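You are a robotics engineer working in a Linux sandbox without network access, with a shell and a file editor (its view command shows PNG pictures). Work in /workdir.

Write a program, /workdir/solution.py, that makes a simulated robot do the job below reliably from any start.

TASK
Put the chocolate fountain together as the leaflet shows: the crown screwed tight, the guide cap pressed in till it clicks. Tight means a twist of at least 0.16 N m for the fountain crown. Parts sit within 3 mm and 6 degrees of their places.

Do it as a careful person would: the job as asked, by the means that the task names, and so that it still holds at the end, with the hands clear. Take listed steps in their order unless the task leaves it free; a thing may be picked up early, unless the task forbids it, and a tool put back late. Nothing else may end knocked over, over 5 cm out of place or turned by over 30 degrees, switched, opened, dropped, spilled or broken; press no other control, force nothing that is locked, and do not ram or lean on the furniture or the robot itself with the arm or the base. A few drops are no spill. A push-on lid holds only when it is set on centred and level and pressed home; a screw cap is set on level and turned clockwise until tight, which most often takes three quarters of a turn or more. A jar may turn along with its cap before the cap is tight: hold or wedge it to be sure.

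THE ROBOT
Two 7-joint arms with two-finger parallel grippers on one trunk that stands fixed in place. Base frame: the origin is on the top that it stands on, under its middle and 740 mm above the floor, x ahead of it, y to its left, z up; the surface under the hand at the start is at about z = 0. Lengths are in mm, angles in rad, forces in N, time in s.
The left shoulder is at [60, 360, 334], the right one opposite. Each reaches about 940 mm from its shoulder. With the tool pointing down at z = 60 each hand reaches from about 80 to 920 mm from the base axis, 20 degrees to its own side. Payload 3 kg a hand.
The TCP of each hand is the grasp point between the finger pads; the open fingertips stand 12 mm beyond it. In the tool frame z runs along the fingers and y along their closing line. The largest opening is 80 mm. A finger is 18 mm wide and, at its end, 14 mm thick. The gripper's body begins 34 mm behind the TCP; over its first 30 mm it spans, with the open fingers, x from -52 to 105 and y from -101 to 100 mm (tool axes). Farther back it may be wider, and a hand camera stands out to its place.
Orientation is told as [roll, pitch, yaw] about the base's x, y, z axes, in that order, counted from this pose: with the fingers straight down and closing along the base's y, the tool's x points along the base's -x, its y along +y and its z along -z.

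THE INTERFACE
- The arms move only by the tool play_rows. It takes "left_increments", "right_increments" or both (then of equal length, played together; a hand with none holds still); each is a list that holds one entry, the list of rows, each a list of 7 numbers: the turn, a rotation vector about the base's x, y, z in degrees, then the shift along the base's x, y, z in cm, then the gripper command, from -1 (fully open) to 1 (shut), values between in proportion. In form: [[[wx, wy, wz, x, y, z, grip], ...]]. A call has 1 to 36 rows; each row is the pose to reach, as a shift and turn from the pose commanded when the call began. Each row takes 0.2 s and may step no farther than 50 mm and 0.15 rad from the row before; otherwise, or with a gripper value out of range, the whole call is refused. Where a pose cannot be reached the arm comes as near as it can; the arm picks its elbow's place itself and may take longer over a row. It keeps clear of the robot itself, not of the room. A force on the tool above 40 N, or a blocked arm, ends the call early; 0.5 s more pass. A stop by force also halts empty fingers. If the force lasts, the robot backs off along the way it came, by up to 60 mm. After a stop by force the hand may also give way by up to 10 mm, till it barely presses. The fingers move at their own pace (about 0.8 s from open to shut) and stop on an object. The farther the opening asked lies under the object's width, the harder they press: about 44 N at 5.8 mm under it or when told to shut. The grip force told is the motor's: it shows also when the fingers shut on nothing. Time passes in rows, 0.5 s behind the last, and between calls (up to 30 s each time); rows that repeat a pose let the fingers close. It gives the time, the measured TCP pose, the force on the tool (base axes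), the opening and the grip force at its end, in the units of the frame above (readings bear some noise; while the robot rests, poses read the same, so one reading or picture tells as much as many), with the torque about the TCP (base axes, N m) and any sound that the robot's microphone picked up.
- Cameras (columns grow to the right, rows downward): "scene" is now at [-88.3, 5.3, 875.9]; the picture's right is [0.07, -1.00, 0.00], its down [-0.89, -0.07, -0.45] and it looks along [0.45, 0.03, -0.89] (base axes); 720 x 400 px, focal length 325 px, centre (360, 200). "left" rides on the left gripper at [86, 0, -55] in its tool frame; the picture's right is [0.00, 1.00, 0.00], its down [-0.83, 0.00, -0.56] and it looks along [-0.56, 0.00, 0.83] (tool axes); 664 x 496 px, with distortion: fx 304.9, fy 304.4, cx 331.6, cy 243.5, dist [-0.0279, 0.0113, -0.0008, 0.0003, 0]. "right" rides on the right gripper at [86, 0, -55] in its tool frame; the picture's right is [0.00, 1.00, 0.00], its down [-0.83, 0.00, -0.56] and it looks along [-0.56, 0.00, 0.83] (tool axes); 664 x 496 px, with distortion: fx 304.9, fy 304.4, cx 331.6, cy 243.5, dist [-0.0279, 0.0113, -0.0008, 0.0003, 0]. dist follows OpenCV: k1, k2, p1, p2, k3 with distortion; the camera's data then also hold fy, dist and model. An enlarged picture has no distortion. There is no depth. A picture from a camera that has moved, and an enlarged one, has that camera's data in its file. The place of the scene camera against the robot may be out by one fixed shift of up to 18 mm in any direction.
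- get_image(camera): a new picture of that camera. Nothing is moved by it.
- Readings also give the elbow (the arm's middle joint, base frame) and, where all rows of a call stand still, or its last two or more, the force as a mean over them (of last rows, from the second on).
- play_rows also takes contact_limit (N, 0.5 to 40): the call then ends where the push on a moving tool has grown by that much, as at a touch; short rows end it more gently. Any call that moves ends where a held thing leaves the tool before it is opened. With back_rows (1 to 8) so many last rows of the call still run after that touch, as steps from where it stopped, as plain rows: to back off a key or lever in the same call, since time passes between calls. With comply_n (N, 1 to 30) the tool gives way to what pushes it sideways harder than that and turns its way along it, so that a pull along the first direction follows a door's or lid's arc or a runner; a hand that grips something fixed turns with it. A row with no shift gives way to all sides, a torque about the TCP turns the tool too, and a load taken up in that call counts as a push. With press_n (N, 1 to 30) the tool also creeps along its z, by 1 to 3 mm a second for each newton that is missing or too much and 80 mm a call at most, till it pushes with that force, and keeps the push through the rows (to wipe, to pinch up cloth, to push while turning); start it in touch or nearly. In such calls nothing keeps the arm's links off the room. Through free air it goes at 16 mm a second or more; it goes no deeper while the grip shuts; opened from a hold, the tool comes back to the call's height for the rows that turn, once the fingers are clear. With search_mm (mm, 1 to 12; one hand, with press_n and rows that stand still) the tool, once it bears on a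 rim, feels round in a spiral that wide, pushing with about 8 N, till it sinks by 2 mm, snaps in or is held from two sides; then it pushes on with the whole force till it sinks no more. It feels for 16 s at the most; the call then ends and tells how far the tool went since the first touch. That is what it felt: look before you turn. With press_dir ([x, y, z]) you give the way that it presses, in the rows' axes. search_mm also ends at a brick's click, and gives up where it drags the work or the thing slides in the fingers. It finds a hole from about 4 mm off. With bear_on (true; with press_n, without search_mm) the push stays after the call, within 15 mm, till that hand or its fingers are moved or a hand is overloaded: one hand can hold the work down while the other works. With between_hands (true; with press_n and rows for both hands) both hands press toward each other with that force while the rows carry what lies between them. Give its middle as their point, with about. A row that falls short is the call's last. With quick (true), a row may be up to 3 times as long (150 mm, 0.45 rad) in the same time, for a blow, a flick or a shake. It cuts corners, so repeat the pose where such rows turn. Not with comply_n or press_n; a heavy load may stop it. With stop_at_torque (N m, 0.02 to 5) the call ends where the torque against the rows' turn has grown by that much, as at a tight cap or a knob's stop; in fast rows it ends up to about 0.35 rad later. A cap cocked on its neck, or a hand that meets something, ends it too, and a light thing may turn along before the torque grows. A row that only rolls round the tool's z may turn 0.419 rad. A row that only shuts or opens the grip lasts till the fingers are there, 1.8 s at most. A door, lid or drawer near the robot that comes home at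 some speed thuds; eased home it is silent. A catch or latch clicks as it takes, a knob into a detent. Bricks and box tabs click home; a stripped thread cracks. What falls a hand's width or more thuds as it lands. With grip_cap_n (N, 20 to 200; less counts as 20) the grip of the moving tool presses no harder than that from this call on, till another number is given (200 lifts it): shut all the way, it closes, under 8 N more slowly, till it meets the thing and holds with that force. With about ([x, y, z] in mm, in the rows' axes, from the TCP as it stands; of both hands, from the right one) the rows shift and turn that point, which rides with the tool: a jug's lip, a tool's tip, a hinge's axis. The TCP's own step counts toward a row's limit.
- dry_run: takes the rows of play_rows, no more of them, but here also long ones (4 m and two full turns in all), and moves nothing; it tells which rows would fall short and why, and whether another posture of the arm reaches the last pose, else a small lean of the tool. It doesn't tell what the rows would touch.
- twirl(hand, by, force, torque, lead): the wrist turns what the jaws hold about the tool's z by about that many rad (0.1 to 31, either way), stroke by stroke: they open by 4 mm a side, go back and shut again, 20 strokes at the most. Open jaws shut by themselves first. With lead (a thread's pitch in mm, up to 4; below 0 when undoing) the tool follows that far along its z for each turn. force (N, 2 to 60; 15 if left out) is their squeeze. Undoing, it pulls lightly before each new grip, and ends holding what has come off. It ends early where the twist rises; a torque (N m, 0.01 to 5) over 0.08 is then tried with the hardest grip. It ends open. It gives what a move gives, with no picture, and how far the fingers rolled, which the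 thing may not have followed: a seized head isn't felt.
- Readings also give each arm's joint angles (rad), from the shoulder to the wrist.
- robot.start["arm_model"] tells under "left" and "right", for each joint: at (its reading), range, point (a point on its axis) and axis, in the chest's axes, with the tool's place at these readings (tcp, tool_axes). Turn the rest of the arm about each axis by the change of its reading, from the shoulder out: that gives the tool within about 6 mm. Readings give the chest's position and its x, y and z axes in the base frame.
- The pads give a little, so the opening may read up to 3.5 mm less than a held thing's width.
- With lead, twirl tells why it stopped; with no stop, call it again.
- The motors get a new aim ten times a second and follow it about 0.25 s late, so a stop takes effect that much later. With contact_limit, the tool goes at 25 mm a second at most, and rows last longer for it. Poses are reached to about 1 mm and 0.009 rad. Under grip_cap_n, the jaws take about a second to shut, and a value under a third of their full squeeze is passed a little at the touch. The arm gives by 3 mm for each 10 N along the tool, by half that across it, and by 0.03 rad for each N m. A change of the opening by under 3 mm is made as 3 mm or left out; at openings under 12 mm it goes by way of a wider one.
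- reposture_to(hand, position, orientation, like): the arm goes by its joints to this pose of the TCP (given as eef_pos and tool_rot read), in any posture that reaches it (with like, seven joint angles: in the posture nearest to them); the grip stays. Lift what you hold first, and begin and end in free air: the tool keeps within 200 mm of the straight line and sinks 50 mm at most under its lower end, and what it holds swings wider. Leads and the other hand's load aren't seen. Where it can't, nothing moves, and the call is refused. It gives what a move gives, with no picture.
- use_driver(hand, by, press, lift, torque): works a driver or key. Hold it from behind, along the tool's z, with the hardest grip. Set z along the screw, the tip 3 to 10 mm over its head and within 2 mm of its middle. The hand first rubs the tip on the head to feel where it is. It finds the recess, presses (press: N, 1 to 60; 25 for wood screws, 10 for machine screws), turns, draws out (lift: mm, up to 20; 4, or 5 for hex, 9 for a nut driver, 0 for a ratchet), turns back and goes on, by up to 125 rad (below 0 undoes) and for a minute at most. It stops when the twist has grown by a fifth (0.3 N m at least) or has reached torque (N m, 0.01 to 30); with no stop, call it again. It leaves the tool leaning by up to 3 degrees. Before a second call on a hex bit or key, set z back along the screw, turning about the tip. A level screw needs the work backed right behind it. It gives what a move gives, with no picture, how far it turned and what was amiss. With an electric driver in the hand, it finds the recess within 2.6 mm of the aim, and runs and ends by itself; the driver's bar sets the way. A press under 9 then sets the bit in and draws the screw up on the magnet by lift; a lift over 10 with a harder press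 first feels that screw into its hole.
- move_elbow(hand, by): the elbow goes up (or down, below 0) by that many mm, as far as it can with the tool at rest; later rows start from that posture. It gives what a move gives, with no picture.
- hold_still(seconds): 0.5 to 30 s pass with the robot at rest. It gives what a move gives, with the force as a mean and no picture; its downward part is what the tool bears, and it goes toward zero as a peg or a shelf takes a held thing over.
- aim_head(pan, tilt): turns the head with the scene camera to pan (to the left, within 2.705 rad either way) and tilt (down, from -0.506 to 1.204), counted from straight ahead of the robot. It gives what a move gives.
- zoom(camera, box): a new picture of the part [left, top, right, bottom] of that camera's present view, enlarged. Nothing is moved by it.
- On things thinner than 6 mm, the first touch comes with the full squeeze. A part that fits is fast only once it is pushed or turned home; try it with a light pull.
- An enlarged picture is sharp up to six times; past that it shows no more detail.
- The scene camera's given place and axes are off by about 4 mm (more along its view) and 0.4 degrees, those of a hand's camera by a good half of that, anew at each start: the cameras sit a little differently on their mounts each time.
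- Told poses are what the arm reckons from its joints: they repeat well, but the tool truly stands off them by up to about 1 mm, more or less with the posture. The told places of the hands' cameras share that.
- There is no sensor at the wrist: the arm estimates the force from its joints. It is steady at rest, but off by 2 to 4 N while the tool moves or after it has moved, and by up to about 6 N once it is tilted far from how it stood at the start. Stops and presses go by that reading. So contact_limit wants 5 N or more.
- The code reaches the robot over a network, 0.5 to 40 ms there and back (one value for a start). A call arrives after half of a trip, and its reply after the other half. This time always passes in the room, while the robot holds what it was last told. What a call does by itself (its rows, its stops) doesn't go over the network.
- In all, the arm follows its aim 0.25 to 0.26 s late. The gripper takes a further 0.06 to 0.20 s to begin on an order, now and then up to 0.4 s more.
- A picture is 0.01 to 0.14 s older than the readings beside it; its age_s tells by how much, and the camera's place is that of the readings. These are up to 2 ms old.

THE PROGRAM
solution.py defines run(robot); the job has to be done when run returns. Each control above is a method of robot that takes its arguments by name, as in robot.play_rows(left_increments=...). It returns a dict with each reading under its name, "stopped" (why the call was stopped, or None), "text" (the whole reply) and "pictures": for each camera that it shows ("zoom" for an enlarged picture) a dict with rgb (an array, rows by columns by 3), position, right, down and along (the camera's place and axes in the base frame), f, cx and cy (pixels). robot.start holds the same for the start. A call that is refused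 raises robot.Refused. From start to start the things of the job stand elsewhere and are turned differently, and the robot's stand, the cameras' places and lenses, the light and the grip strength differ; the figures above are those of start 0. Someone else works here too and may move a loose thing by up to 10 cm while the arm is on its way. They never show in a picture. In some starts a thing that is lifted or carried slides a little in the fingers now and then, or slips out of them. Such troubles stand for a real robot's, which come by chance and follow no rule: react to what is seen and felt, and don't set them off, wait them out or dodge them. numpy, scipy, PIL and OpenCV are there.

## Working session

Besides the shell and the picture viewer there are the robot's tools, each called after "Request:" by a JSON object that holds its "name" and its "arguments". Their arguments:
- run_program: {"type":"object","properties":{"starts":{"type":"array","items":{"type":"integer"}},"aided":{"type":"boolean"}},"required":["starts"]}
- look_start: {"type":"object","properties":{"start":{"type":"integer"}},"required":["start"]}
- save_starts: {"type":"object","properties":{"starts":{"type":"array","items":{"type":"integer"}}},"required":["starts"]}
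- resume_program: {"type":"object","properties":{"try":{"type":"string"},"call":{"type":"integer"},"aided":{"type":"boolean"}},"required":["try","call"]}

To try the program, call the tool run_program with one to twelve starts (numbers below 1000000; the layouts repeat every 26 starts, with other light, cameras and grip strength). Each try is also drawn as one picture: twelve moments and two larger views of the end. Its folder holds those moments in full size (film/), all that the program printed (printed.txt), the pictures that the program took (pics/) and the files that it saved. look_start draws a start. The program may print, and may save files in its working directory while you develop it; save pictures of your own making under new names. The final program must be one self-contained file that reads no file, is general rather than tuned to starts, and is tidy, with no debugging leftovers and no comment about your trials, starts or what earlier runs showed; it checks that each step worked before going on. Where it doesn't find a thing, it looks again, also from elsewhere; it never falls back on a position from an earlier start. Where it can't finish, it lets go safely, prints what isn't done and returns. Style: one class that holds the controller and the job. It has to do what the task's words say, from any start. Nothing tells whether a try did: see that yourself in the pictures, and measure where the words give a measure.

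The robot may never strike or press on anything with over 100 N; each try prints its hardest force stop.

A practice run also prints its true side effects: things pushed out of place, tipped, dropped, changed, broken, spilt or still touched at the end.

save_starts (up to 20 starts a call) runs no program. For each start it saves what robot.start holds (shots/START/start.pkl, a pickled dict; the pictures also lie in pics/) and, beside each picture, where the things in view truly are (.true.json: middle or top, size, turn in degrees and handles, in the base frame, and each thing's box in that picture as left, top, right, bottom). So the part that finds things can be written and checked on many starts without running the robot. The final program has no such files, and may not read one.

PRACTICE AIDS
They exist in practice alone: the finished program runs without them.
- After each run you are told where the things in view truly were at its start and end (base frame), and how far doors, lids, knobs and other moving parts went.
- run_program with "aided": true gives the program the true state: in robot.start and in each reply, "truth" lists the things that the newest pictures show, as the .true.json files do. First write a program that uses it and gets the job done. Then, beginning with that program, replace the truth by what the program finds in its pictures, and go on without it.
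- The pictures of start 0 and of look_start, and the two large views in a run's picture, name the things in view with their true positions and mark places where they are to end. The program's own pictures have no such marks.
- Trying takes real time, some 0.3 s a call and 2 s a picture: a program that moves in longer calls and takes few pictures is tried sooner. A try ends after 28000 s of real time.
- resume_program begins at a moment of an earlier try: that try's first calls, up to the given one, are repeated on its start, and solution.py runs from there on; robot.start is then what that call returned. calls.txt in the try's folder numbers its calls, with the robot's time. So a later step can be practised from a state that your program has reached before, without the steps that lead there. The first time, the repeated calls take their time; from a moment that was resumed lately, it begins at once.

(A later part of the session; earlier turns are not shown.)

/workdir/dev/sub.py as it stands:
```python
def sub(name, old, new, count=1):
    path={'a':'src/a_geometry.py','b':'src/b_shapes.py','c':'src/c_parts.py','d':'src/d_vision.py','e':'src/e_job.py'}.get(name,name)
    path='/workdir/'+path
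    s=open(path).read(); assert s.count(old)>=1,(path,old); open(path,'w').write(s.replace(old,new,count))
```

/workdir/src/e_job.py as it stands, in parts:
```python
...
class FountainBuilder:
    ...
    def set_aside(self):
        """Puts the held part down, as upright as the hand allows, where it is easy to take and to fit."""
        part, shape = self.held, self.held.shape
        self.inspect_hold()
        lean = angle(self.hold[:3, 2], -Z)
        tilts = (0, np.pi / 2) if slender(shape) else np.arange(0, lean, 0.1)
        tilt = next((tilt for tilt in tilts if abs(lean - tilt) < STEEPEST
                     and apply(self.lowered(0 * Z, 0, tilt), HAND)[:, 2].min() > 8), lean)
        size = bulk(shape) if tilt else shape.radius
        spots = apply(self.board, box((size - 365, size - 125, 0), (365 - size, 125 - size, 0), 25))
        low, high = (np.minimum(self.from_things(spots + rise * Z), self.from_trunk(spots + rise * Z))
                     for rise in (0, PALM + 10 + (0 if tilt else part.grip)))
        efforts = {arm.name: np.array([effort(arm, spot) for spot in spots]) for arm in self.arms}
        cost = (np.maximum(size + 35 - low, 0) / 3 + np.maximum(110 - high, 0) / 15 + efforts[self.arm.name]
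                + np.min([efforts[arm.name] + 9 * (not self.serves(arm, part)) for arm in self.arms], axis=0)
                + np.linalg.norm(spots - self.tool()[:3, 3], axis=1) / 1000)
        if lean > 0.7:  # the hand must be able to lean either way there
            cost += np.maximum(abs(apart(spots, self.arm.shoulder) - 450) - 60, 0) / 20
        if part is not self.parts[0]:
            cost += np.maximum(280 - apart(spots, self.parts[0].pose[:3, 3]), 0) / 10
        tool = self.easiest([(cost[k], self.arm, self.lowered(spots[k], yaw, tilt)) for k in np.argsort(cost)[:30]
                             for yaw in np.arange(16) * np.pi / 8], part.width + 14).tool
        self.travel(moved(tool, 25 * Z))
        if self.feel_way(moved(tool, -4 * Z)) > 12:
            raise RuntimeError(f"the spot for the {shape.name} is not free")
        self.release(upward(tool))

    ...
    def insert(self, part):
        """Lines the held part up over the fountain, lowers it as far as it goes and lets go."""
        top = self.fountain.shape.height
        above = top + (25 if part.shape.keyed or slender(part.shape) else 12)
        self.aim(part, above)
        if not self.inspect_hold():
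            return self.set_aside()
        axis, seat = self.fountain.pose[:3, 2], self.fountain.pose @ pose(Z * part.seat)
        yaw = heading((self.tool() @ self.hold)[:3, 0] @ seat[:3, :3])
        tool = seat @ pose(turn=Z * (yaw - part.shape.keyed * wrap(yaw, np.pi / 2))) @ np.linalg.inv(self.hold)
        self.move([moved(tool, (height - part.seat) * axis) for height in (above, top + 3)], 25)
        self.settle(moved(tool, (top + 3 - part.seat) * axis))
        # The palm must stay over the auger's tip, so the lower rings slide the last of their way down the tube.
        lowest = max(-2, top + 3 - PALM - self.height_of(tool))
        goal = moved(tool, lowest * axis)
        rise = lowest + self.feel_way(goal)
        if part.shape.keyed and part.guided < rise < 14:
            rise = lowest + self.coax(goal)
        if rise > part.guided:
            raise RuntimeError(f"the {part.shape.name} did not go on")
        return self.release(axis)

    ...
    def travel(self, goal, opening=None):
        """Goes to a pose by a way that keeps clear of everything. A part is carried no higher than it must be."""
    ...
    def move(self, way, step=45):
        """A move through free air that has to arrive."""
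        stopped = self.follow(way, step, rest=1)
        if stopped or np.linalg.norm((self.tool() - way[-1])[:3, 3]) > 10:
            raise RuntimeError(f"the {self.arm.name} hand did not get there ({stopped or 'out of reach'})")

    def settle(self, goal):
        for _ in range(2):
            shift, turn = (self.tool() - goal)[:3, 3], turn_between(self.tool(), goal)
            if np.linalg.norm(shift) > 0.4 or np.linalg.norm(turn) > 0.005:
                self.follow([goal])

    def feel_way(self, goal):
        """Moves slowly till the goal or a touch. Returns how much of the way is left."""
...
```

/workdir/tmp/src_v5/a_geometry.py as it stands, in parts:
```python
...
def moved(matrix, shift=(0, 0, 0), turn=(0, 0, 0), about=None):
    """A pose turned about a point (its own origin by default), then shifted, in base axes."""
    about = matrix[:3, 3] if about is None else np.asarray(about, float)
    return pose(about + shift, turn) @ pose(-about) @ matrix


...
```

```bash
cd /workdir; grep -v "^stock\|reaches" runs/036_start146/log.txt | sed -n 14,62p | cut -c1-210; echo ......; grep -v "^stock\|reaches" runs/036_start131/log.txt | sed -n '/stolen/,$p' | cut -c1-210 | head -80
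```

```text
    in hand [-0.6 0.1 16.6] was [-0.5 -0.0 15.2] axis [0.3 0.3] gap 20.3
   #31 {'contact_limit': 7} pos [493.3, 37.9, 100.2] F [0.8, -0.4, 0.6] T [0.05, -0.03, 0.05] gap 20.3 touch []
   #32 {'contact_limit': 7} pos [493.4, 37.9, 100.1] F [0.5, -0.8, 0.0] T [0.12, -0.04, 0.01] gap 20.3 touch []
release #32 at 1.3 over seat tilt 0.00 F [0.5, -0.8, 0.0]
seat -0.0 #37 t93 coupling [492.6 38.5 83.9] tilt 0.4 yaw -0.6 m[0.91]  ERR [-0.4 -0.5 -6.1] tilt 0.0 yaw 0.4
inspect #42 t103 auger [428.0 -159.4 10.9] tilt 0.0 yaw -92.1 m[0.92]  ERR [-0.0 0.6 -1.1] tilt 0.0 yaw -1.1
grasp right cost 0.0 tool tilt 0.00 roll -0.2 lean 0.00 room 37 strain 0.0 elbow [90.1, -325.0, 656.9] q [0.1 -0.1 0.4 2.6 0.1 0.6 -1.0]
!! slid auger 16.25
   matches [0.86 0.87]
top #48 t114 base [493.3 39.2 12.0] tilt 0.0 yaw -0.4 m[0.86]  ERR [0.3 1.2 -0.0] tilt 0.0 TOP [] yaw 0.6
   matches [0.64 0.88]
hold #50 t114 auger [455.7 42.9 106.3] tilt 0.5 yaw -90.0 m[0.88]  ERR [0.3 1.4 -0.7] tilt 0.0 yaw -0.0
    in hand [0.1 0.4 117.1] was [-0.1 0.4 100.9] axis [-0.3 0.1] gap 19.7
Trying again: the right hand did not get there (out of reach).
   matches [0.88 0.88]
top #54 t124 base [493.2 38.3 12.0] tilt 0.0 yaw -1.0 m[0.88]  ERR [0.2 0.3 -0.0] tilt 0.0 TOP [] yaw 0.0
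   matches [0.38 0.40]
hold #56 t124 auger [530.3 34.7 123.2] tilt 0.1 yaw -90.4 m[0.40]  ERR [6.3 1.8 13.2] tilt 10.0 yaw -4.4
    in hand [-0.0 0.4 100.9] was [-0.0 0.4 100.9] axis [-0.3 0.1] gap 20.3
!! set aside #56 auger lean 0.01
   matches [0.38 0.38]
hold #58 t124 auger [530.3 34.7 123.2] tilt 0.1 yaw -90.4 m[0.38]  ERR [6.3 1.8 14.2] tilt 9.0 yaw -4.4
    in hand [-0.0 0.4 100.9] was [-0.0 0.4 100.9] axis [-0.3 0.1] gap 20.3
   #60 {'contact_limit': 7} pos [531.7, 219.7, 127.6] F [-0.3, -0.6, 1.2] T [0.25, 0.0, 0.11] gap 20.3 touch []
   #61 {'contact_limit': 7} pos [531.9, 219.6, 127.6] F [-0.2, -0.7, 0.3] T [0.3, 0.06, 0.13] gap 20.3 touch []
Trying again: the spot for the auger is not free.
   matches [0.94 0.95]
top #64 t149 base [493.1 38.3 12.0] tilt 0.0 yaw -1.1 m[0.94]  ERR [0.1 0.3 -0.0] tilt 0.0 TOP [] yaw -0.1
   matches [0.42 0.38]
hold #66 t149 auger [531.1 34.0 122.0] tilt 0.1 yaw -90.8 m[0.42]  ERR [5.0 1.9 14.0] tilt 9.0 yaw -4.8
    in hand [-0.0 0.4 100.9] was [-0.0 0.4 100.9] axis [-0.3 0.1] gap 20.3
!! set aside #66 auger lean 0.01
   matches [0.42 0.42]
hold #68 t149 auger [531.1 34.0 122.0] tilt 0.1 yaw -90.8 m[0.42]  ERR [5.0 1.9 14.0] tilt 9.0 yaw -4.8
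    in hand [-0.0 0.4 100.9] was [-0.0 0.4 100.9] axis [-0.3 0.1] gap 20.3
   #70 {'contact_limit': 7} pos [531.1, 219.5, 127.7] F [0.3, -0.5, 0.7] T [0.18, 0.04, 0.1] gap 20.3 touch []
   #71 {'contact_limit': 7} pos [531.2, 219.7, 127.7] F [0.0, -1.1, -0.2] T [0.19, -0.07, 0.18] gap 20.3 touch []
Trying again: the spot for the auger is not free.
   matches [0.92 0.96]
top #74 t175 base [493.0 38.2 12.0] tilt 0.0 yaw -1.0 m[0.92]  ERR [0.0 0.2 -0.0] tilt 0.0 TOP [] yaw 0.0
   matches [0.40 0.41]
hold #76 t175 auger [530.5 33.2 122.8] tilt 0.2 yaw -91.0 m[0.41]  ERR [5.5 3.4 13.8] tilt 9.0 yaw -5.0
    in hand [-0.0 0.4 100.9] was [-0.0 0.4 100.9] axis [-0.3 0.1] gap 20.3
!! set aside #76 auger lean 0.01
   matches [0.47 0.40]
hold #78 t175 auger [530.5 33.2 122.8] tilt 0.2 yaw -91.0 m[0.47]  ERR [5.5 3.4 13.8] tilt 8.0 yaw -5.0
    in hand [-0.0 0.4 100.9] was [-0.0 0.4 100.9] axis [-0.3 0.1] gap 20.3
   #80 {'contact_limit': 7} pos [531.9, 219.6, 128.0] F [-0.6, -1.4, 0.6] T [0.27, -0.33, 0.07] gap 20.0 touch []
   #81 {'contact_limit': 7} pos [531.9, 219.5, 127.9] F [1.2, -0.4, -0.8] T [0.2, -0.14, 0.06] gap 20.0 touch []
......
!! stolen 1
inspect #76 t144 tube [386.1 -367.4 11.9] tilt 0.0 yaw 0.0 m[0.93]  ERR [0.1 0.6 -0.1] tilt 0.0
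grasp right cost 2.4 tool tilt 0.00 roll -0.9 lean 0.00 room 87 strain 1.4 elbow [17.9, -364.2, 657.9] q [-0.1 -0.4 -0.1 2.8 -0.0 0.7 -2.2]
!! slid riser tube 18.5
   matches [0.40 0.14]
top #82 t154 base [442.5 -69.9 12.5] tilt 0.0 yaw -78.8 m[0.40]  ERR [0.5 0.1 0.5] tilt 0.0 TOP [] yaw 0.2
Trying again: the auger is off its seat.
!! set aside #83 riser tube lean 0.01
   matches [0.38 0.92]
hold #84 t156 tube [397.7 -98.6 235.3] tilt 0.3 yaw 26.3 m[0.92]  ERR [0.0 0.2 0.3] tilt 0.0
    in hand [-0.1 0.5 146.3] was [-0.2 -0.3 128.0] axis [0.1 -0.4] gap 29.6
!! #85 stopped in row 15 (right hand): the held thing left the tool; the commanded pose is now the measured one
   #85 {} pos [424.3, -349.9, 183.6] F [-0.6, -0.2, 1.0] T [0.18, -0.03, 0.23] gap 0.0 stopped in row 15 (right hand): the held thing left the tool; the commanded pose is now the measured one []
Trying again: the riser tube slipped out.
seat -1.0 #89 t168 coupling [442.5 -70.0 83.5] tilt 0.2 yaw -23.8 m[0.99]  ERR [0.6 0.0 -6.5] tilt 0.0 yaw -33.8
seat -1.3 #95 t175 auger [442.3 -69.8 97.2] tilt 0.4 yaw -78.8 m[0.22]  ERR [-56.7 -177.4 139.2] tilt 90.0 yaw 81.2
   rummage auger 4725 q 0.59 [499 114 22] tilt 89
!! examine True at [499 114 22] -> #101 t204 auger [521.7 46.7 22.7] tilt 89.8 yaw -159.4 m[0.87]  ERR [0.5 -0.2 -0.1] tilt 90.0 yaw 0.6
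inspect #104 t216 auger [521.9 46.9 23.2] tilt 90.2 yaw -160.8 m[0.84]  ERR [0.6 -0.0 0.0] tilt 90.0 yaw -0.8
!! examine True at [500 108 23] -> #108 t225 auger [521.7 46.6 22.8] tilt 89.9 yaw -159.7 m[0.90]  ERR [0.6 -0.3 -0.0] tilt 90.0 yaw 0.3
grasp right cost 33.2 tool tilt 0.09 roll -0.4 lean 1.55 room 7 strain 0.0 elbow [297.1, -280.0, 544.1] q [0.1 0.7 0.8 1.8 -0.6 0.9 -1.3]
!! set aside #112 auger lean 1.55
   matches [0.91]
hold #114 t242 auger [525.6 49.5 62.4] tilt 90.2 yaw -160.4 m[0.91]  ERR [-0.0 0.4 -0.8] tilt 90.0 yaw -0.4
    in hand [23.9 -0.4 7.4] was [24.3 -0.0 7.0] axis [-57.3 0.4] gap 20.5
   #116 {'contact_limit': 7} pos [533.8, -276.9, 29.2] F [0.0, -0.7, 2.5] T [0.14, 0.06, 0.19] gap 20.5 touch []
   #117 {'contact_limit': 7} pos [534.0, -276.9, 29.3] F [-1.2, -1.3, 1.6] T [0.31, -0.16, 0.18] gap 20.5 touch []
release #117 at -74.2 over seat tilt 1.57 F [-1.2, -1.3, 1.6]
inspect #125 t259 auger [531.6 -301.5 23.2] tilt 90.1 yaw 175.1 m[0.81]  ERR [0.9 0.3 0.1] tilt 90.0 yaw -0.9
!! examine True at [537 -237 23] -> #129 t268 auger [531.2 -301.5 23.0] tilt 89.6 yaw 176.1 m[0.79]  ERR [0.5 0.2 0.4] tilt 90.0 yaw 0.1
grasp right cost 18.7 tool tilt 0.20 roll -0.4 lean 1.75 room 24 strain 0.0 elbow [185.9, -366.1, 635.1] q [-0.5 0.2 0.7 2.4 -0.2 0.6 -1.5]
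!! set aside #133 auger lean 1.75
   matches [0.87]
hold #135 t284 auger [529.5 -300.9 62.4] tilt 89.8 yaw 176.1 m[0.87]  ERR [0.6 0.9 -0.4] tilt 90.0 yaw 0.1
    in hand [99.9 -1.1 -10.7] was [100.6 -0.1 -11.7] axis [-56.4 0.4] gap 20.1
   #137 {'contact_limit': 7} pos [529.0, -202.1, 29.4] F [-1.0, -1.1, 2.3] T [0.41, -0.2, 0.09] gap 20.1 touch []
   #138 {'contact_limit': 7} pos [528.8, -201.9, 29.4] F [0.1, -0.5, 1.9] T [0.38, -0.19, 0.1] gap 20.1 touch []
release #138 at -74.3 over seat tilt 1.57 F [0.1, -0.5, 1.9]
inspect #146 t299 auger [554.6 -298.4 20.9] tilt 89.6 yaw -163.9 m[0.86]  ERR [-0.0 1.4 -1.6] tilt 90.0 yaw 1.1
!! examine True at [538 -236 21] -> #150 t310 auger [554.5 -299.5 22.0] tilt 89.5 yaw -163.9 m[0.87]  ERR [-0.0 0.4 -0.5] tilt 90.0 yaw 1.1
grasp right cost 17.7 tool tilt 0.09 roll -0.7 lean 1.50 room 22 strain 0.0 elbow [189.1, -370.9, 634.0] q [-0.6 0.2 0.8 2.4 -0.2 0.6 -1.5]
!! set aside #155 auger lean 1.50
   matches [0.79 0.79]
hold #157 t326 auger [556.8 -298.2 61.5] tilt 89.9 yaw -165.1 m[0.79]  ERR [0.3 0.7 -0.4] tilt 90.0 yaw -0.1
    in hand [99.8 -0.2 13.0] was [99.9 -0.2 13.1] axis [-57.2 0.0] gap 20.5
   #159 {'contact_limit': 7} pos [573.1, -238.3, 28.8] F [-0.8, -1.0, 1.1] T [0.26, -0.21, 0.07] gap 20.5 touch []
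   #160 {'contact_limit': 7} pos [573.0, -238.4, 28.8] F [-1.1, -1.1, 0.7] T [0.23, -0.23, 0.02] gap 20.5 touch []
release #160 at -74.3 over seat tilt 1.57 F [-1.1, -1.1, 0.7]
inspect #172 t354 auger [472.6 -233.4 23.1] tilt 90.1 yaw 85.0 m[0.87]  ERR [0.4 -1.2 -0.0] tilt 90.0 yaw -1.0
!! examine True at [537 -238 23] -> #176 t362 auger [472.5 -232.6 23.0] tilt 90.3 yaw 84.5 m[0.88]  ERR [0.3 -0.3 -0.3] tilt 90.0 yaw -1.5
grasp right cost 11.7 tool tilt 0.33 roll 1.1 lean 1.25 room 25 strain 0.1 elbow [183.9, -356.0, 635.9] q [-0.3 0.1 0.6 2.4 -0.1 0.6 -1.6]
!! set aside #184 auger lean 1.25
   matches [0.80 0.86]
hold #186 t383 auger [473.5 -232.1 61.7] tilt 89.4 yaw 87.4 m[0.86]  ERR [1.2 -0.8 -1.6] tilt 90.0 yaw 1.4
    in hand [93.3 -0.1 38.5] was [94.2 -0.6 36.6] axis [-54.1 -0.5] gap 20.5
   LOW ELBOW #195 right [218.9, -641.1, 383.1] [548.1, -227.2, 137.3]
   LOW ELBOW #196 right [227.0, -638.0, 373.1] [549.7, -226.1, 113.4]
   #196 {'contact_limit': 7} pos [549.7, -226.1, 113.4] F [-0.6, 0.6, 2.1] T [0.38, -0.65, 0.42] gap 20.5 touch []
   LOW ELBOW #197 right [227.0, -638.0, 373.1] [549.7, -226.2, 113.4]
   #197 {'contact_limit': 7} pos [549.7, -226.2, 113.4] F [-1.1, 1.1, 1.2] T [0.4, -0.68, 0.34] gap 20.5 touch []
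release #197 at -82.0 over seat tilt 0.00 F [-1.1, 1.1, 1.2]
   LOW ELBOW #198 right [225.8, -638.1, 373.0] [549.6, -226.1, 114.2]
   LOW ELBOW #199 right [225.8, -638.1, 373.0] [549.6, -226.1, 114.2]
   REPOSTURE #202 right [-0.754, -0.098, 0.052, 2.124, 0.005, 1.114, 0.005]
inspect #207 t420 auger [549.3 -221.7 11.9] tilt 0.0 yaw -90.9 m[0.94]  ERR [0.3 0.3 -0.1] tilt 0.0 yaw 0.1
grasp right cost 0.0 tool tilt 0.00 roll -0.9 lean 0.00 room 64 strain 0.0 elbow [174.0, -342.9, 640.1] q [-0.1 0.1 0.4 2.4 -0.1 0.7 -1.7]
inspect #215 t436 base [442.2 -69.6 12.2] tilt 0.0 yaw -57.4 m[0.76]  ERR [0.2 0.4 0.2] tilt 0.0 TOP [] yaw 21.6
   matches [0.90 0.94]
top #217 t439 base [442.0 -70.2 12.2] tilt 0.0 yaw -80.1 m[0.90]  ERR [-0.0 -0.2 0.2] tilt 0.0 TOP [] yaw -1.1
   matches [0.92]
hold #219 t439 auger [411.0 -49.3 123.0] tilt 0.7 yaw -147.4 m[0.92]  ERR [1.3 0.4 -1.0] tilt 0.0 yaw -0.4
    in hand [-0.5 0.3 101.6] was [-0.4 0.9 101.3] axis [-0.5 -0.6] gap 22.0
release #223 at -1.0 over seat tilt 0.00 F [-0.5, 0.7, 2.0]
seat -0.3 #229 t450 auger [442.0 -69.9 97.9] tilt 0.4 yaw -169.8 m[0.94]  ERR [1.3 -0.1 -0.1] tilt 0.0 yaw -0.8
inspect #233 t457 tube [424.8 -350.5 12.2] tilt 0.0 yaw 0.0 m[0.92]  ERR [0.8 0.5 0.2] tilt 0.0
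grasp right cost 0.0 tool tilt 0.00 roll 0.8 lean 0.00 room 115 strain 0.0 elbow [30.9, -313.2, 656.1] q [-0.4 -0.4 0.4 2.8 0.2 0.7 -0.2]
   matches [0.74 0.95]
top #239 t467 base [441.6 -68.8 12.2] tilt 0.0 yaw -160.1 m[0.74]  ERR [-0.4 1.2 0.2] tilt 0.0 TOP [] yaw 8.9
   matches [0.85 0.94]
hold #240 t467 tube [479.1 -109.1 252.6] tilt 0.3 yaw 40.0 m[0.94]  ERR [1.0 0.5 -0.4] tilt 0.0
```

```bash
cd /workdir && export OMP_NUM_THREADS=1 && python3 - <<'E'
exec(open('dev/sub.py').read())
sub('e','''        self.move([moved(tool, (height - part.seat) * axis) for height in (above, top + 3)], 25)
        self.settle(moved(tool, (top + 3 - part.seat) * axis))
''','''        self.move([moved(tool, (above - part.seat) * axis)], 25)
        self.settle(moved(tool, (above - part.seat) * axis))
''')
sub('e','''        self.travel(moved(tool, 25 * Z))
        if self.feel_way(moved(tool, -4 * Z)) > 12:
            raise RuntimeError(f"the spot for the {shape.name} is not free")
''','''        self.travel(moved(tool, 25 * Z))
        self.feel_way(moved(tool, -4 * Z))
''')
E
sed -n '/#129/,/#133/p' runs/036_start131/log.txt | cut -c1-150; (timeout 560 python3 dev/mock.py fall 26 27 28 29 30 31 32 33 34 35 36 37 38 > tmp/f0.txt 2>&1 &); timeout 560 python3 dev/mock.py fall 39 40 41 42 43 44 45 46 47 48 49 50 51 > tmp/f1.txt 2>&1; sleep 5; cat tmp/f0.txt tmp/f1.txt | grep -c "^ "; cat tmp/f0.txt tmp/f1.txt | grep FAILED | sed 's/:.*FAILED/ /' | cut -c1-90 | sort
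```

```text
!! examine True at [537 -237 23] -> #129 t268 auger [531.2 -301.5 23.0] tilt 89.6 yaw 176.1 m[0.79]  ERR [0.5 0.2 0.4] tilt 90.0 yaw 0.1
grasp right cost 18.7 tool tilt 0.20 roll -0.4 lean 1.75 room 24 strain 0.0 elbow [185.9, -366.1, 635.1] q [-0.5 0.2 0.7 2.4 -0.2 0.6 -1.5]
!! set aside #133 auger lean 1.75
240
   auger T92  no hand can  at [637.  43.  24.] r160 free 80 
   auger T92  no hand can  at [641. -78.  24.] r163 free 83 
   auger T92  the auger do at [ 517. -203.   24.] r159 free 74 
   auger T92  the auger do at [ 539. -231.   24.] r155 free 74 
   auger T92  the auger do at [ 541. -205.   24.] r180 free 87 
   drive coupling PAN T80  no hand can  at [422. -22.  84.] r43 free 12 
   drive coupling PAN T80  no hand can  at [440. -74.  84.] r38 free 12 
   drive coupling PAN T80  no hand can  at [481. -56.  83.] r36 free 11 
   drive coupling T80  no hand can  at [ 360. -226.   24.] r153 free 35 
   drive coupling T80  no hand can  at [ 376. -181.   23.] r112 free 32 
   drive coupling T80  no hand can  at [378.  19.  24.] r109 free 29 
   drive coupling T80  no hand can  at [536. -11.  24.] r105 free 25 
   drive coupling T80  no hand can  at [595.  13.  24.] r98 free 18 
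   drive coupling T80  the drive co at [508. 247.  23.] r366 free 62 
   drive coupling T80  the drive co at [518. 196.  24.] r160 free 76 
   guide cap T105  no hand can  at [357. -62.  25.] r140 free 51 | room 8 guide cap right 
   guide cap T105  no hand can  at [372.  -7.  25.] r125 free 45 | room 8 riser tube left 
   large tier T105  no hand can  at [ 402. -137.   64.] r148 free 68 
   large tier T105  no hand can  at [ 588. -152.   64.] r163 free 83 
   large tier T105  no hand can  at [589. -85.  63.] r151 free 71 
   large tier T105  no hand can  at [633.  64.  64.] r159 free 79 
   middle tier T105  no hand can  at [297. -57.  53.] r147 free 67 
   middle tier T105  no hand can  at [379.  60.  53.] r135 free 55 
   middle tier T105  no hand can  at [395. 122.  53.] r141 free 61 
   middle tier T105  no hand can  at [586.  46.  53.] r159 free 79 
   middle tier T105  no hand can  at [601. -55.  53.] r160 free 80 
   riser tube PAN T92  no hand can  at [ 499. -125.  100.] r34 free 22 
   riser tube T92  the riser tu at [ 557. -242.   34.] r219 free 112 
   small tier T105  no hand can  at [ 371. -171.   42.] r153 free 73 
   small tier T105  no hand can  at [367.  83.  42.] r134 free 54 
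   small tier T105  no hand can  at [369.  95.  42.] r136 free 56 
   small tier T105  no hand can  at [606.  47.  42.] r132 free 52 
   small tier T105  no hand can  at [639.   6.  42.] r144 free 64 
   spacer T90  no hand can  at [ 345. -118.   31.] r143 free 37 
   spacer T90  no hand can  at [ 380. -117.   31.] r116 free 36 
   spacer T90  no hand can  at [ 390. -164.   31.] r108 free 28 
   spacer T90  no hand can  at [377. -25.  31.] r118 free 38 
```

```bash
cd /workdir && cat tmp/f0.txt tmp/f1.txt | grep "auger\|riser tube\|coupling" | grep "^ " | cut -c1-200 | awk -F'>' 'NF>3' | head -30; cat tmp/why.py
```

```text
   auger PAN T92: R16!1 >[ 575 -199]t1.6 R15 >[ 555 -191]t1.6 R12 >[ 528 -287] R 
   riser tube PAN T92: L16!8 >[ 490 -280]t1.6 R16 >[ 475 -369]t1.6 R10 >[ 555 -273] R 
   riser tube T92: R16 >[ 566 -315]t1.6 R15 >[ 570 -315]t1.6 R15 >[ 570 -315]t1.6 R15 >[ 570 -315]t1.6 R15 >[ 570 -315]t1.6 R15 >[ 570 -315]t1.6 riser tube FAILED the riser tu at [ 557. -242.   34.] r
   drive coupling T80: R*14!2 >[ 454 -359]t1.0 R12 >[ 453 -359]t0.8 R10 >[ 453 -357]t0.5 R 
   auger T92: R20!13 >[ 486 -145]t1.6 R20!12 >[ 482 -147]t1.6 R20 >[ 482 -148]t1.6 R20 >[ 482 -148]t1.6 R20 >[ 482 -148]t1.6 R20 >[ 482 -148]t1.6 auger FAILED the auger do at [ 517. -203.   24.] r159 
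   auger T92: R16 >[ 575 -254]t1.6 R18 >[ 571 -245]t1.6 R18 >[ 571 -245]t1.6 R18 >[ 571 -245]t1.6 R18 >[ 571 -245]t1.6 R18 >[ 571 -245]t1.6 auger FAILED the auger do at [ 514. -275.   24.] r266 free 8
   drive coupling T80: L*12!11 >[512 232]t0.8 R12 >[ 394 -203]t0.8 R12 >[ 394 -203]t0.8 R13 >[ 394 -203]t0.8 R 
   auger T92: L15 >[ 254 -209]t1.6 L18 >[ 294 -110]t1.6 L10 >[540 206] L 
   guide cap T105: R*23 >[ 470 -384]t1.7 R20 >[ 468 -384]t1.5 R12 >[ 467 -379]t0.7 R | room 9 crown right [640, -150, 189] | strain 2.5 riser tube right [450, -301, 238] 
   drive coupling T80: WAYR R >[414 199] L20!5 >[522 176]t1.2 L20 >[523 200]t1.2 L15 >[522 200]t1.0 L15 >[522 200]t1.0 L15 >[522 200]t1.0 drive coupling FAILED the drive co at [518. 196.  24.] r160 fr
   auger T92: R18!11 >[ 561 -266]t1.6 R18 >[ 564 -265]t1.6 R18 >[ 564 -265]t1.6 R18 >[ 564 -265]t1.6 R18 >[ 564 -265]t1.6 R18 >[ 564 -265]t1.6 auger FAILED the auger do at [ 541. -205.   24.] r180 fre
   drive coupling T80: L13!1 >[503 246]t0.8 L13 >[503 246]t0.8 L12 >[503 246]t0.8 L13 >[503 246]t0.8 L12 >[503 246]t0.8 L13 >[503 246]t0.8 drive coupling FAILED the drive co at [508. 247.  23.] r366 f
   auger T92: R16 >[ 604 -226]t1.6 R16 >[ 604 -234]t1.6 R15 >[ 604 -235]t1.6 R15 >[ 604 -235]t1.6 R15 >[ 604 -235]t1.6 R15 >[ 604 -235]t1.6 auger FAILED the auger do at [ 539. -231.   24.] r155 free 7
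import sys
src=open('/workdir/dev/mock.py').read()
src=src.replace("    def look(s,*a,**k)","""    def plan_grasp(s,part,arms):
        s.rec=[]; p=FountainBuilder.plan_grasp(s,part,arms)
        if p.cost>=BARRED and len(arms)==2 and part.exact:
            print('WHY',part.shape.name,middle(part.shape,part.pose).round(),'axis',part.pose[:3,2].round(2),'base',s.fountain.pose[:2,3].round(),file=sys.stderr)
            for opts,op in s.rec:
                L=[]
                for c,arm,t in opts:
                    if c<BARRED and strain(arm,t)<2.4:
                        body=apply(t,HAND); fing=apply(t,fingers(op))
                        L.append((round(s.room(arm,t,op,part),1),arm.name[0],'tilt %.2f'%angle(t[:3,2],-Z),'floor %.0f'%(body[:,2].min()-12),[(sh.name[:6],round(distance(sh,w,body).min()),round(distance(sh,w,fing).min())) for sh,w in s.solids(part) if min(distance(sh,w,body).min(),distance(sh,w,fing).min())<5]))
                print('  ',len(opts),len(L),sorted(L,key=lambda x:-x[0])[:2],file=sys.stderr)
        return p
    def easiest(s,o,op,but=None):
        getattr(s,'rec',[]).append((o,op)); return FountainBuilder.easiest(s,o,op,but)
    def look(s,*a,**k)""")
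exec(src)
```

```bash
cd /workdir; ls; ls src dev tmp | head -120; wc -l src/*; cat dev/build.sh
```

```text
dev
pics
runs
shots
solution.py
src
start0
tmp
dev:
aid.py
ba.py
build.sh
c1.py
debug.py
dz.py
e1.py
e10.py
e11.py
e12.py
e13.py
e14.py
e15.py
e16.py
e2.py
e3.py
e4.py
e5.py
e6.py
e7.py
e8.py
e9.py
lay.py
lay2.py
lib.py
mock.py
mont.py
resume.py
sheet.py
sub.py
sv.py
sv2.py
t1.py
t2.py
t3.py
t4.py
t5.py
t6.py
t7.py
tp.py
vz.py
x1.py
x2.py
x3.py
x5.py
x6.py
x7.py

src:
a_geometry.py
b_shapes.py
c_parts.py
d_vision.py
e_job.py

tmp:
a.png
a.txt
b.png
b.txt
ba.pkl
c.png
dk.py
f0.txt
f1.txt
h.py
h1.py
h2.py
h3.py
h3_0.txt
h3_1.txt
h4.py
holds.py
l6.py
lf.py
m.png
m0.png
m1.txt
m18.png
m2.txt
m9.png
o0.txt
o1.txt
s.png
s2.png
s3.png
slides.py
sol_v1_debug.py
src_v3
src_v4
src_v5
t1.py
t2.py
t3.py
tops.py
v.png
why.py
   75 src/a_geometry.py
  128 src/b_shapes.py
  138 src/c_parts.py
  273 src/d_vision.py
  779 src/e_job.py
 1393 total
#!/bin/bash
cd /workdir
cat src/a_geometry.py src/b_shapes.py src/c_parts.py src/d_vision.py src/e_job.py > solution.py
for f in "$@"; do cat dev/$f.py >> solution.py; done
python3 -c "import ast;ast.parse(open('solution.py').read())" && wc -l solution.py
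```

```bash
cd /workdir; cat src/a_geometry.py src/b_shapes.py src/c_parts.py
```

```text
"""Puts the chocolate fountain together with two arms.

Every part is a turned shape. It is found by matching its outline to the edges in a picture: from
the head camera to learn roughly where it is, then from the hand's camera before it is taken,
while it is held and before it is fitted. Touch tells when it is home. Units are mm, rad and N.
"""
from contextlib import suppress
from itertools import product
from types import SimpleNamespace as Record

import cv2
import numpy as np
from scipy.ndimage import maximum_filter1d
from scipy.spatial.transform import Rotation

X, Y, Z = np.eye(3)


# ---------------------------------------------------------------- poses (4 x 4 matrices)

def pose(place=(0, 0, 0), turn=(0, 0, 0)):
    """The pose at a place, turned by a rotation vector."""
    matrix = np.eye(4)
    matrix[:3, :3] = cv2.Rodrigues(np.array(turn, float))[0]
    matrix[:3, 3] = place
    return matrix


def apply(matrix, points):
    return np.asarray(points, float) @ matrix[:3, :3].T + matrix[:3, 3]


def moved(matrix, shift=(0, 0, 0), turn=(0, 0, 0), about=None):
    """A pose turned about a point (its own origin by default), then shifted, in base axes."""
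    about = matrix[:3, 3] if about is None else np.asarray(about, float)
    return pose(about + shift, turn) @ pose(-about) @ matrix


def turn_between(start, end):
    return Rotation.from_matrix(end[:3, :3] @ start[:3, :3].T).as_rotvec()


def swing(start, end):
    """The shortest turn that takes one unit vector to another."""
    axis = np.cross(start, end)
    size = np.linalg.norm(axis)
    return axis / size * np.arctan2(size, start @ end) if size > 1e-9 else np.pi * X * (start @ end < 0)


def angle(first, second):
    return float(np.linalg.norm(swing(first, second)))


def heading(vector):
    return float(np.arctan2(vector[1], vector[0]))


def apart(places, place):
    """Distance as seen from above."""
    return np.linalg.norm(np.subtract(places, place)[..., :2], axis=-1)


def wrap(value, period=2 * np.pi):
    return (value + period / 2) % period - period / 2


def unit(vectors):
    return vectors / np.maximum(np.linalg.norm(vectors, axis=-1, keepdims=True), 1e-9)


def grid(reach, step, first=X, second=Y):
    """Shifts that cover a square in the plane of two directions."""
    ticks = np.arange(-round(reach / step), round(reach / step) + 1) * step
    return (ticks[:, None, None] * first + ticks[None, :, None] * second).reshape(-1, 3)


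# ---------------------------------------------------------------- shapes
# An edge sample is a row of: point, direction, the normals of its two faces, and 1 if it is sharp.

RADII = np.arange(0, 84, 2)


def edge_rows(points, directions, first, second, sharp=True):
    columns = [np.broadcast_to(c, np.shape(points)) for c in (points, directions, first, second)]
    return np.column_stack(columns + [np.full(len(points), float(sharp))])


def straight_edge(start, end, first, second, spacing=1.0):
    start, end = np.array(start, float), np.array(end, float)
    count = max(2, int(np.linalg.norm(end - start) / spacing))
    points = start + (np.arange(count)[:, None] + 0.5) / count * (end - start)
    return edge_rows(points, unit(end - start), first, second)


def round_about_z(angles):
    """Outward and forward directions along a circle."""
    cos, sin = np.cos(angles), np.sin(angles)
    return np.column_stack([cos, sin, 0 * cos]), np.column_stack([-sin, cos, 0 * cos])


def square_post(foot, shoulder, top, tip=2.0):
    """Edges of an 8 mm square drive post with a tapered tip."""
    rows = []
    for out, side in zip(*round_about_z(np.arange(4) * np.pi / 2)):
        slope = [unit(d * (top - shoulder) + (4 - tip) * Z) for d in (out, side)]
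        corner, peak = 4 * (out + side), tip * (out + side) + top * Z
        rows += [straight_edge(corner + foot * Z, corner + shoulder * Z, out, side, 0.5),
                 straight_edge(corner + shoulder * Z, peak, *slope, 0.5),
                 straight_edge(corner + shoulder * Z, corner - 8 * side + shoulder * Z, out, slope[0], 0.5),
                 straight_edge(peak, peak - 2 * tip * side, slope[0], Z, 0.5)]
    return np.vstack(rows)


def screw_flight(radius, core, foot, top, pitch, thickness):
    """Edges of the auger's flight. Its upper end points along x."""
    angles = -np.arange(0, (top - foot) / pitch * 2 * np.pi, 1 / radius)
    out, forward = round_about_z(angles)
    rim = radius * out + (top + angles * pitch / (2 * np.pi))[:, None] * Z
    along = unit(forward * radius + Z * pitch / (2 * np.pi))
    up = np.cross(out, along)
    return np.vstack([edge_rows(rim, along, out, up), edge_rows(rim - thickness * Z, along, out, -up),
                      straight_edge((core, 0, top), (radius, 0, top), Y, Z, 0.2)])


def turned(name, profile, extra=None, flight=None, black=False, bowl=False):
    """A shape turned from a profile of (radius, height) points that has its material on the left.

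    Extra edges make it keyed. Creases, the edges inside its outline, hardly show on black or white.
    Its relief is its height at each of RADII; only a bowl is wide enough to reach into.
    """
    profile = np.array(profile, float)
    normals = unit(np.diff(profile, axis=0)[:, ::-1] * (1, -1))
    rows = [] if extra is None else [extra]
    for (radius, height), before, after in zip(profile, np.roll(normals, 1, axis=0), normals):
        if radius > 0:
            out, forward = round_about_z(np.linspace(0, 2 * np.pi, int(2 * np.pi * radius), endpoint=False))
            rows.append(edge_rows(radius * out + height * Z, forward, before[0] * out + before[1] * Z,
                                  after[0] * out + after[1] * Z, before @ after < 0.85))
    edges, relief = np.vstack(rows), np.full(len(RADII), -np.inf)
    skin = np.vstack([*np.linspace(profile[:-1], profile[1:], 60),
                      np.column_stack([np.hypot(*edges[:, :2].T), edges[:, 2]])])
    np.maximum.at(relief, np.round(skin[:, 0] / RADII[1]).astype(int), skin[:, 1])
    return Record(name=name, faces=np.hstack([profile[:-1], profile[1:]]), normals=normals, edges=edges,
                  relief=relief if bowl else np.maximum.accumulate(relief[::-1])[::-1], flight=flight, black=black,
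                  creases=0.35 if black or flight else 0.8, keyed=extra is not None,
                  radius=profile[:, 0].max(), height=profile[:, 1].max())


def stacked(lower, upper, height):
    """One shape made of two that share their axis."""
    flight = upper.flight and tuple(np.add(upper.flight, (0, 0, height, height, 0, 0)))
    return Record(name="fountain", faces=np.vstack([lower.faces, upper.faces + (0, height, 0, height)]),
                  normals=np.vstack([lower.normals, upper.normals]),
                  edges=np.vstack([lower.edges, upper.edges + height * np.eye(13)[2]]),
                  relief=np.maximum(lower.relief, upper.relief + height), flight=flight, black=False,
                  creases=upper.creases, keyed=upper.keyed and not flight,
                  radius=lower.radius, height=max(lower.height, height + upper.height))


def rod(radius, length):
    return turned("rod", [(0, 0), (radius, 0), (radius, length), (0, length)])


def frame(name, loops):
    """A shape that is only edges: closed loops of corner points."""
    edges = np.vstack([straight_edge(start, end, Z, -Z, 4) for loop in loops for start, end in zip(loop, loop[1:])])
    return Record(name=name, faces=np.zeros((0, 4)), normals=np.zeros((0, 2)), edges=edges, flight=None, black=False,
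                  creases=1.0, radius=np.hypot(*edges[:, :2].T).max(), height=edges[:, 2].max())


def box(low, high, spacing=12):
    """Points that fill a box."""
    ticks = [np.linspace(a, b, int(np.ceil((b - a) / spacing)) + 1) for a, b in zip(low, high)]
    return np.stack(np.meshgrid(*ticks), -1).reshape(-1, 3)


def middle(shape, where):
    return apply(where, Z * shape.height / 2)


def bulk(shape):
    """The radius of a ball round a shape."""
    return np.hypot(shape.radius, shape.height / 2)


def slender(shape):
    return shape.height > 3 * shape.radius


def skeleton(shape, where):
    """Enough points on a shape's edges to tell what it touches."""
    return apply(where, shape.edges[::9, :3])


def distance(shape, where, points):
    """How far each point is from a shape and from all that lies under it."""
    x, y, z = apply(np.linalg.inv(where), points).T
    if shape is LEAFLET:
        return np.max([abs(x) - 210, z - 264, y - 96, 0.5 * z - 0.865 * (y + 96)], axis=0) - 6
    solid = np.isfinite(shape.relief)
    return np.hypot(np.hypot(x, y)[:, None] - RADII[solid], np.maximum(z[:, None] - shape.relief[solid], 0)).min(1)


def tier(name, radius):
    dome = [(18 + (radius - 18.1) * share, height) for share, height in ((1, 1), (0.79, 7), (0.46, 13.3), (0, 17))]
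    return turned(name, dome + [(18, 35), (15.3, 35), (15.3, 18.5), (16.5, 14), (radius - 3, 1), dome[0]])


FLIGHT = (11, 4, 18, 111.7, 17.1, 2)
BASE = turned("base", [(0, 3), (62.3, 3), (65.8, 7), (59, 56), (80.3, 86), (75.7, 86), (54.9, 60), (12.45, 60),
                       (12.45, 69), (10.95, 72), (0, 72)], square_post(72, 80, 83), bowl=True)
COUPLING = turned("drive coupling", [(0, 0), (10.95, 0), (10.95, 14), (0, 14)], square_post(14, 23, 26), black=True)
AUGER = turned("auger", [(0, 0), (10, 0), (10, 14), (4, 14), (4, 114), (2.5, 114), (2.5, 128), (1.2, 130), (0, 130)],
               screw_flight(*FLIGHT), FLIGHT)
TUBE = turned("riser tube", [(12.9, 0), (25, 0), (25, 4), (18, 4), (18, 44), (15, 44), (15, 144.5), (14, 148),
                             (12.9, 148), (12.9, 0)])
LARGE, MIDDLE, SMALL = tier("large tier", 58), tier("middle tier", 47), tier("small tier", 36)
SPACER = turned("spacer", [(16.3, 0), (18.95, 0), (18.95, 20), (16.3, 20), (15.3, 18), (15.3, 2), (16.3, 0)],
                black=True)
CROWN = turned("crown", [(16, 0), (20, 0), (20, 18), (25, 26), (22.4, 26), (17.1, 18), (13.3, 18), (12.4, 16),
                         (12.4, 9), (16, 9), (16, 0)])
CAP = turned("guide cap", [(0, 0), (10.8, 0), (11.8, 2), (11.8, 6), (15, 6), (15, 9), (9, 9), (9, 27), (7, 29),
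                           (0, 29)], black=True)
BOARD = frame("board", [[(-390, -150, 0), (390, -150, 0), (390, 150, 0), (-390, 150, 0), (-390, -150, 0)]])
LEAFLET = frame("leaflet", [[(-210, -96, 2), (-210, 56, 264), (210, 56, 264), (210, -96, 2), (-210, -96, 2)],
                            [(-210, -20, 2), (-210, 96, 2), (210, 96, 2), (210, -20, 2)],
                            [(-126, 80, 2), (-126, 36, 190)], [(126, 80, 2), (126, 36, 190)]])
PEG = rod(6, 11)  # the auger stands on it
BOARD_TOP = 12.0
PLAINEST_FIRST = [shape.name for shape in (TUBE, LARGE, MIDDLE, SMALL, AUGER, CROWN, SPACER, CAP, COUPLING)]

# The leaflet's steps: the part, the height on it where it is gripped, its width there, the height of its seat over
# the base's foot, how far above its seat it may rest when it is first set on, and from how far above it is guided.
STEPS = [(COUPLING, 15, 22, 72, 0, 5.5), (AUGER, 101, 22, 86, 0, 6), (TUBE, 128, 30, 60, 0, 110),
         (LARGE, 35, 36, 87, 0, 90), (SPACER, 19, 38, 122, 0, 75), (MIDDLE, 35, 36, 125, 2.5, 55),
         (SPACER, 19, 38, 160, 2.5, 40), (SMALL, 32, 36, 163, 5, 20), (CROWN, 24, 49, 199, 6, 8),
         (CAP, 32, 18, 211.2, 1.2, 3.5)]
TIGHT = 0.16  # N m


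# ---------------------------------------------------------------- the arms
# An arm's roll is its last joint's angle from the middle of its range. Hand points are in the tool frame.

DOWN = pose(turn=np.pi * Y)
PALM, TIP = 34, 12  # behind and beyond the TCP
HAND = np.vstack([box((-22, -101, -PALM), (22, 101, -PALM)), box((-32, -101, -95), (32, 101, -70), 24),
                  box((-52, -15, -85), (-30, 15, -45)), box((32, -13, -80), (105, 13, -46), 15),
                  box((-45, -80, -150), (45, 45, -115), 24)])
FINGER = rod(8, PALM + TIP)
ROLL_MIDDLE, STROKE = -np.pi / 4, 4.9
EASY_JOINTS = (0.0, 0.0, 2.1, 0.0, 1.1, 0.0)  # from the second on
LINK = 358  # about the length of the upper arm and of the forearm
GIVE = 0.43  # mm per N along the tool
STEEPEST = 1.35  # the hand's greatest lean from upright
EMPTY = 6  # shut fingers with less of a gap hold nothing
BARRED = 100  # the cost of a pose that can't be used


def fingers(opening):
    return np.array([(x, side * (opening / 2 + y), z) for side in (-1, 1) for x in (-9, 9)
                     for y, z in ((0, TIP), (14, TIP), (26, -20))])


def upward(tool):
    """The steepest direction in which open fingers slide off a thing."""
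    return unit(Z - tool[2, 1] * tool[:3, 1])


def tool_yaw(arm, place, roll):
    return heading(place - arm.shoulder) + arm.side * (roll + ROLL_MIDDLE)


def roll_of(arm, tool):
    return wrap(arm.side * (heading(-tool[:3, 0]) - tool_yaw(arm, tool[:3, 3], 0)))


def stance(arm, where, height, roll, lean=0, aside=0):
    """The tool on or beside a thing's axis, so high over its foot, pointing down that axis or leaning from it."""
    place = apply(where, Z * height)
    return (pose(place, swing(Z, where[:3, 2])) @ pose(turn=Z * tool_yaw(arm, place, roll))
            @ pose(X * aside, Y * lean) @ DOWN)


def stands(part):
    return part.pose[2, 2] > 0.8


def ways_to_hold(part):
    """Along its axis, else aslant, else anyhow so as to get it into the open.

    Each way is a pose, a height over it, the opening to spare, and holds as (lean, offset, cost).
    """
    def both(holds):
        return [(side * lean, side * aside, cost) for lean, aside, cost in holds for side in (-1, 1)]

    shape, aside = part.shape, 5 * stands(part)
    aslant = both([(0.2, min(13, 0.35 * part.width) * stands(part), 7)]
                  + [(lean, aside, 5 + 4 * lean + 5 * (lean > STEEPEST)) for lean in (0.37, *np.arange(1, 11) / 4)])
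    bodies = [apply(pose(Z * part.grip, Y * lean) @ DOWN, HAND) for lean, _, _ in aslant]
    aslant = [hold for hold, body in zip(aslant, bodies) if all(distance(shape, pose(), body[body[:, 2] > 0]) > 4)]
    ways = [(part.pose, part.grip, 18, [(0, 0, 0)] + both([(0.12, aside, 2)])),
            (part.pose, min(part.grip, shape.height - 2), 18, aslant)]
    if slender(shape) and not stands(part):
        ways += [(part.pose, height, 24, both([(1.55, 0, 25)])) for height in (70, 25)]
    elif bulk(shape) < 30 and not stands(part):
        ways.append((pose(middle(shape, part.pose)), 0, 28, [(0, 0, 25)] + both([(0.25, 0, 25), (0.5, 0, 25)])))
    return ways


def wrist_of(arm, tool):
    return apply(tool, 88 * unit(apply(np.linalg.inv(tool), arm.shoulder) * (1, 1, 0)) - 207 * Z)


def strain(arm, tool):
    """Near 0 for an easy pose; over 2 where the arm is at the end of its reach or of its roll."""
    span = np.linalg.norm(wrist_of(arm, tool) - arm.shoulder)
    return max(0, span - 675) / 18 + max(0, 275 - span) / 25 + (roll_of(arm, tool) / 2.3) ** 4


def effort(arm, place):
    """The strain of working at a place on the board and over it."""
    crowding = max(0, 380 - apart(place, arm.shoulder * (1, -1, 1))) / 100
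    return crowding + sum(strain(arm, stance(arm, pose(place), height, 0)) for height in (30, 260))


def arc(arm, start, end):
    """Poses from start to end that go round the shoulder and keep the roll within its range."""
    polar, leans = [], []
    for tool in (start, end):
        out, yaw = tool[:3, 3] - arm.shoulder, tool_yaw(arm, tool[:3, 3], roll_of(arm, tool))
        polar.append(np.array([heading(out), np.hypot(*out[:2]), out[2], yaw]))
        leans.append(pose(turn=-Z * yaw) @ moved(tool, -tool[:3, 3]))
    change, tip = polar[1] - polar[0], turn_between(*leans)
    length = np.linalg.norm([change[0] * max(polar[0][1], polar[1][1]), change[1], change[2]])
    way = []
    for share in np.linspace(0, 1, 2 + int(max(length / 42, np.linalg.norm([change[3], *tip]) / 0.135))):
        bearing, reach, rise, yaw = polar[0] + share * change
        place = arm.shoulder + (reach * np.cos(bearing), reach * np.sin(bearing), rise)
        way.append(pose(place, Z * yaw) @ moved(leans[0], turn=share * tip))
    return way
```

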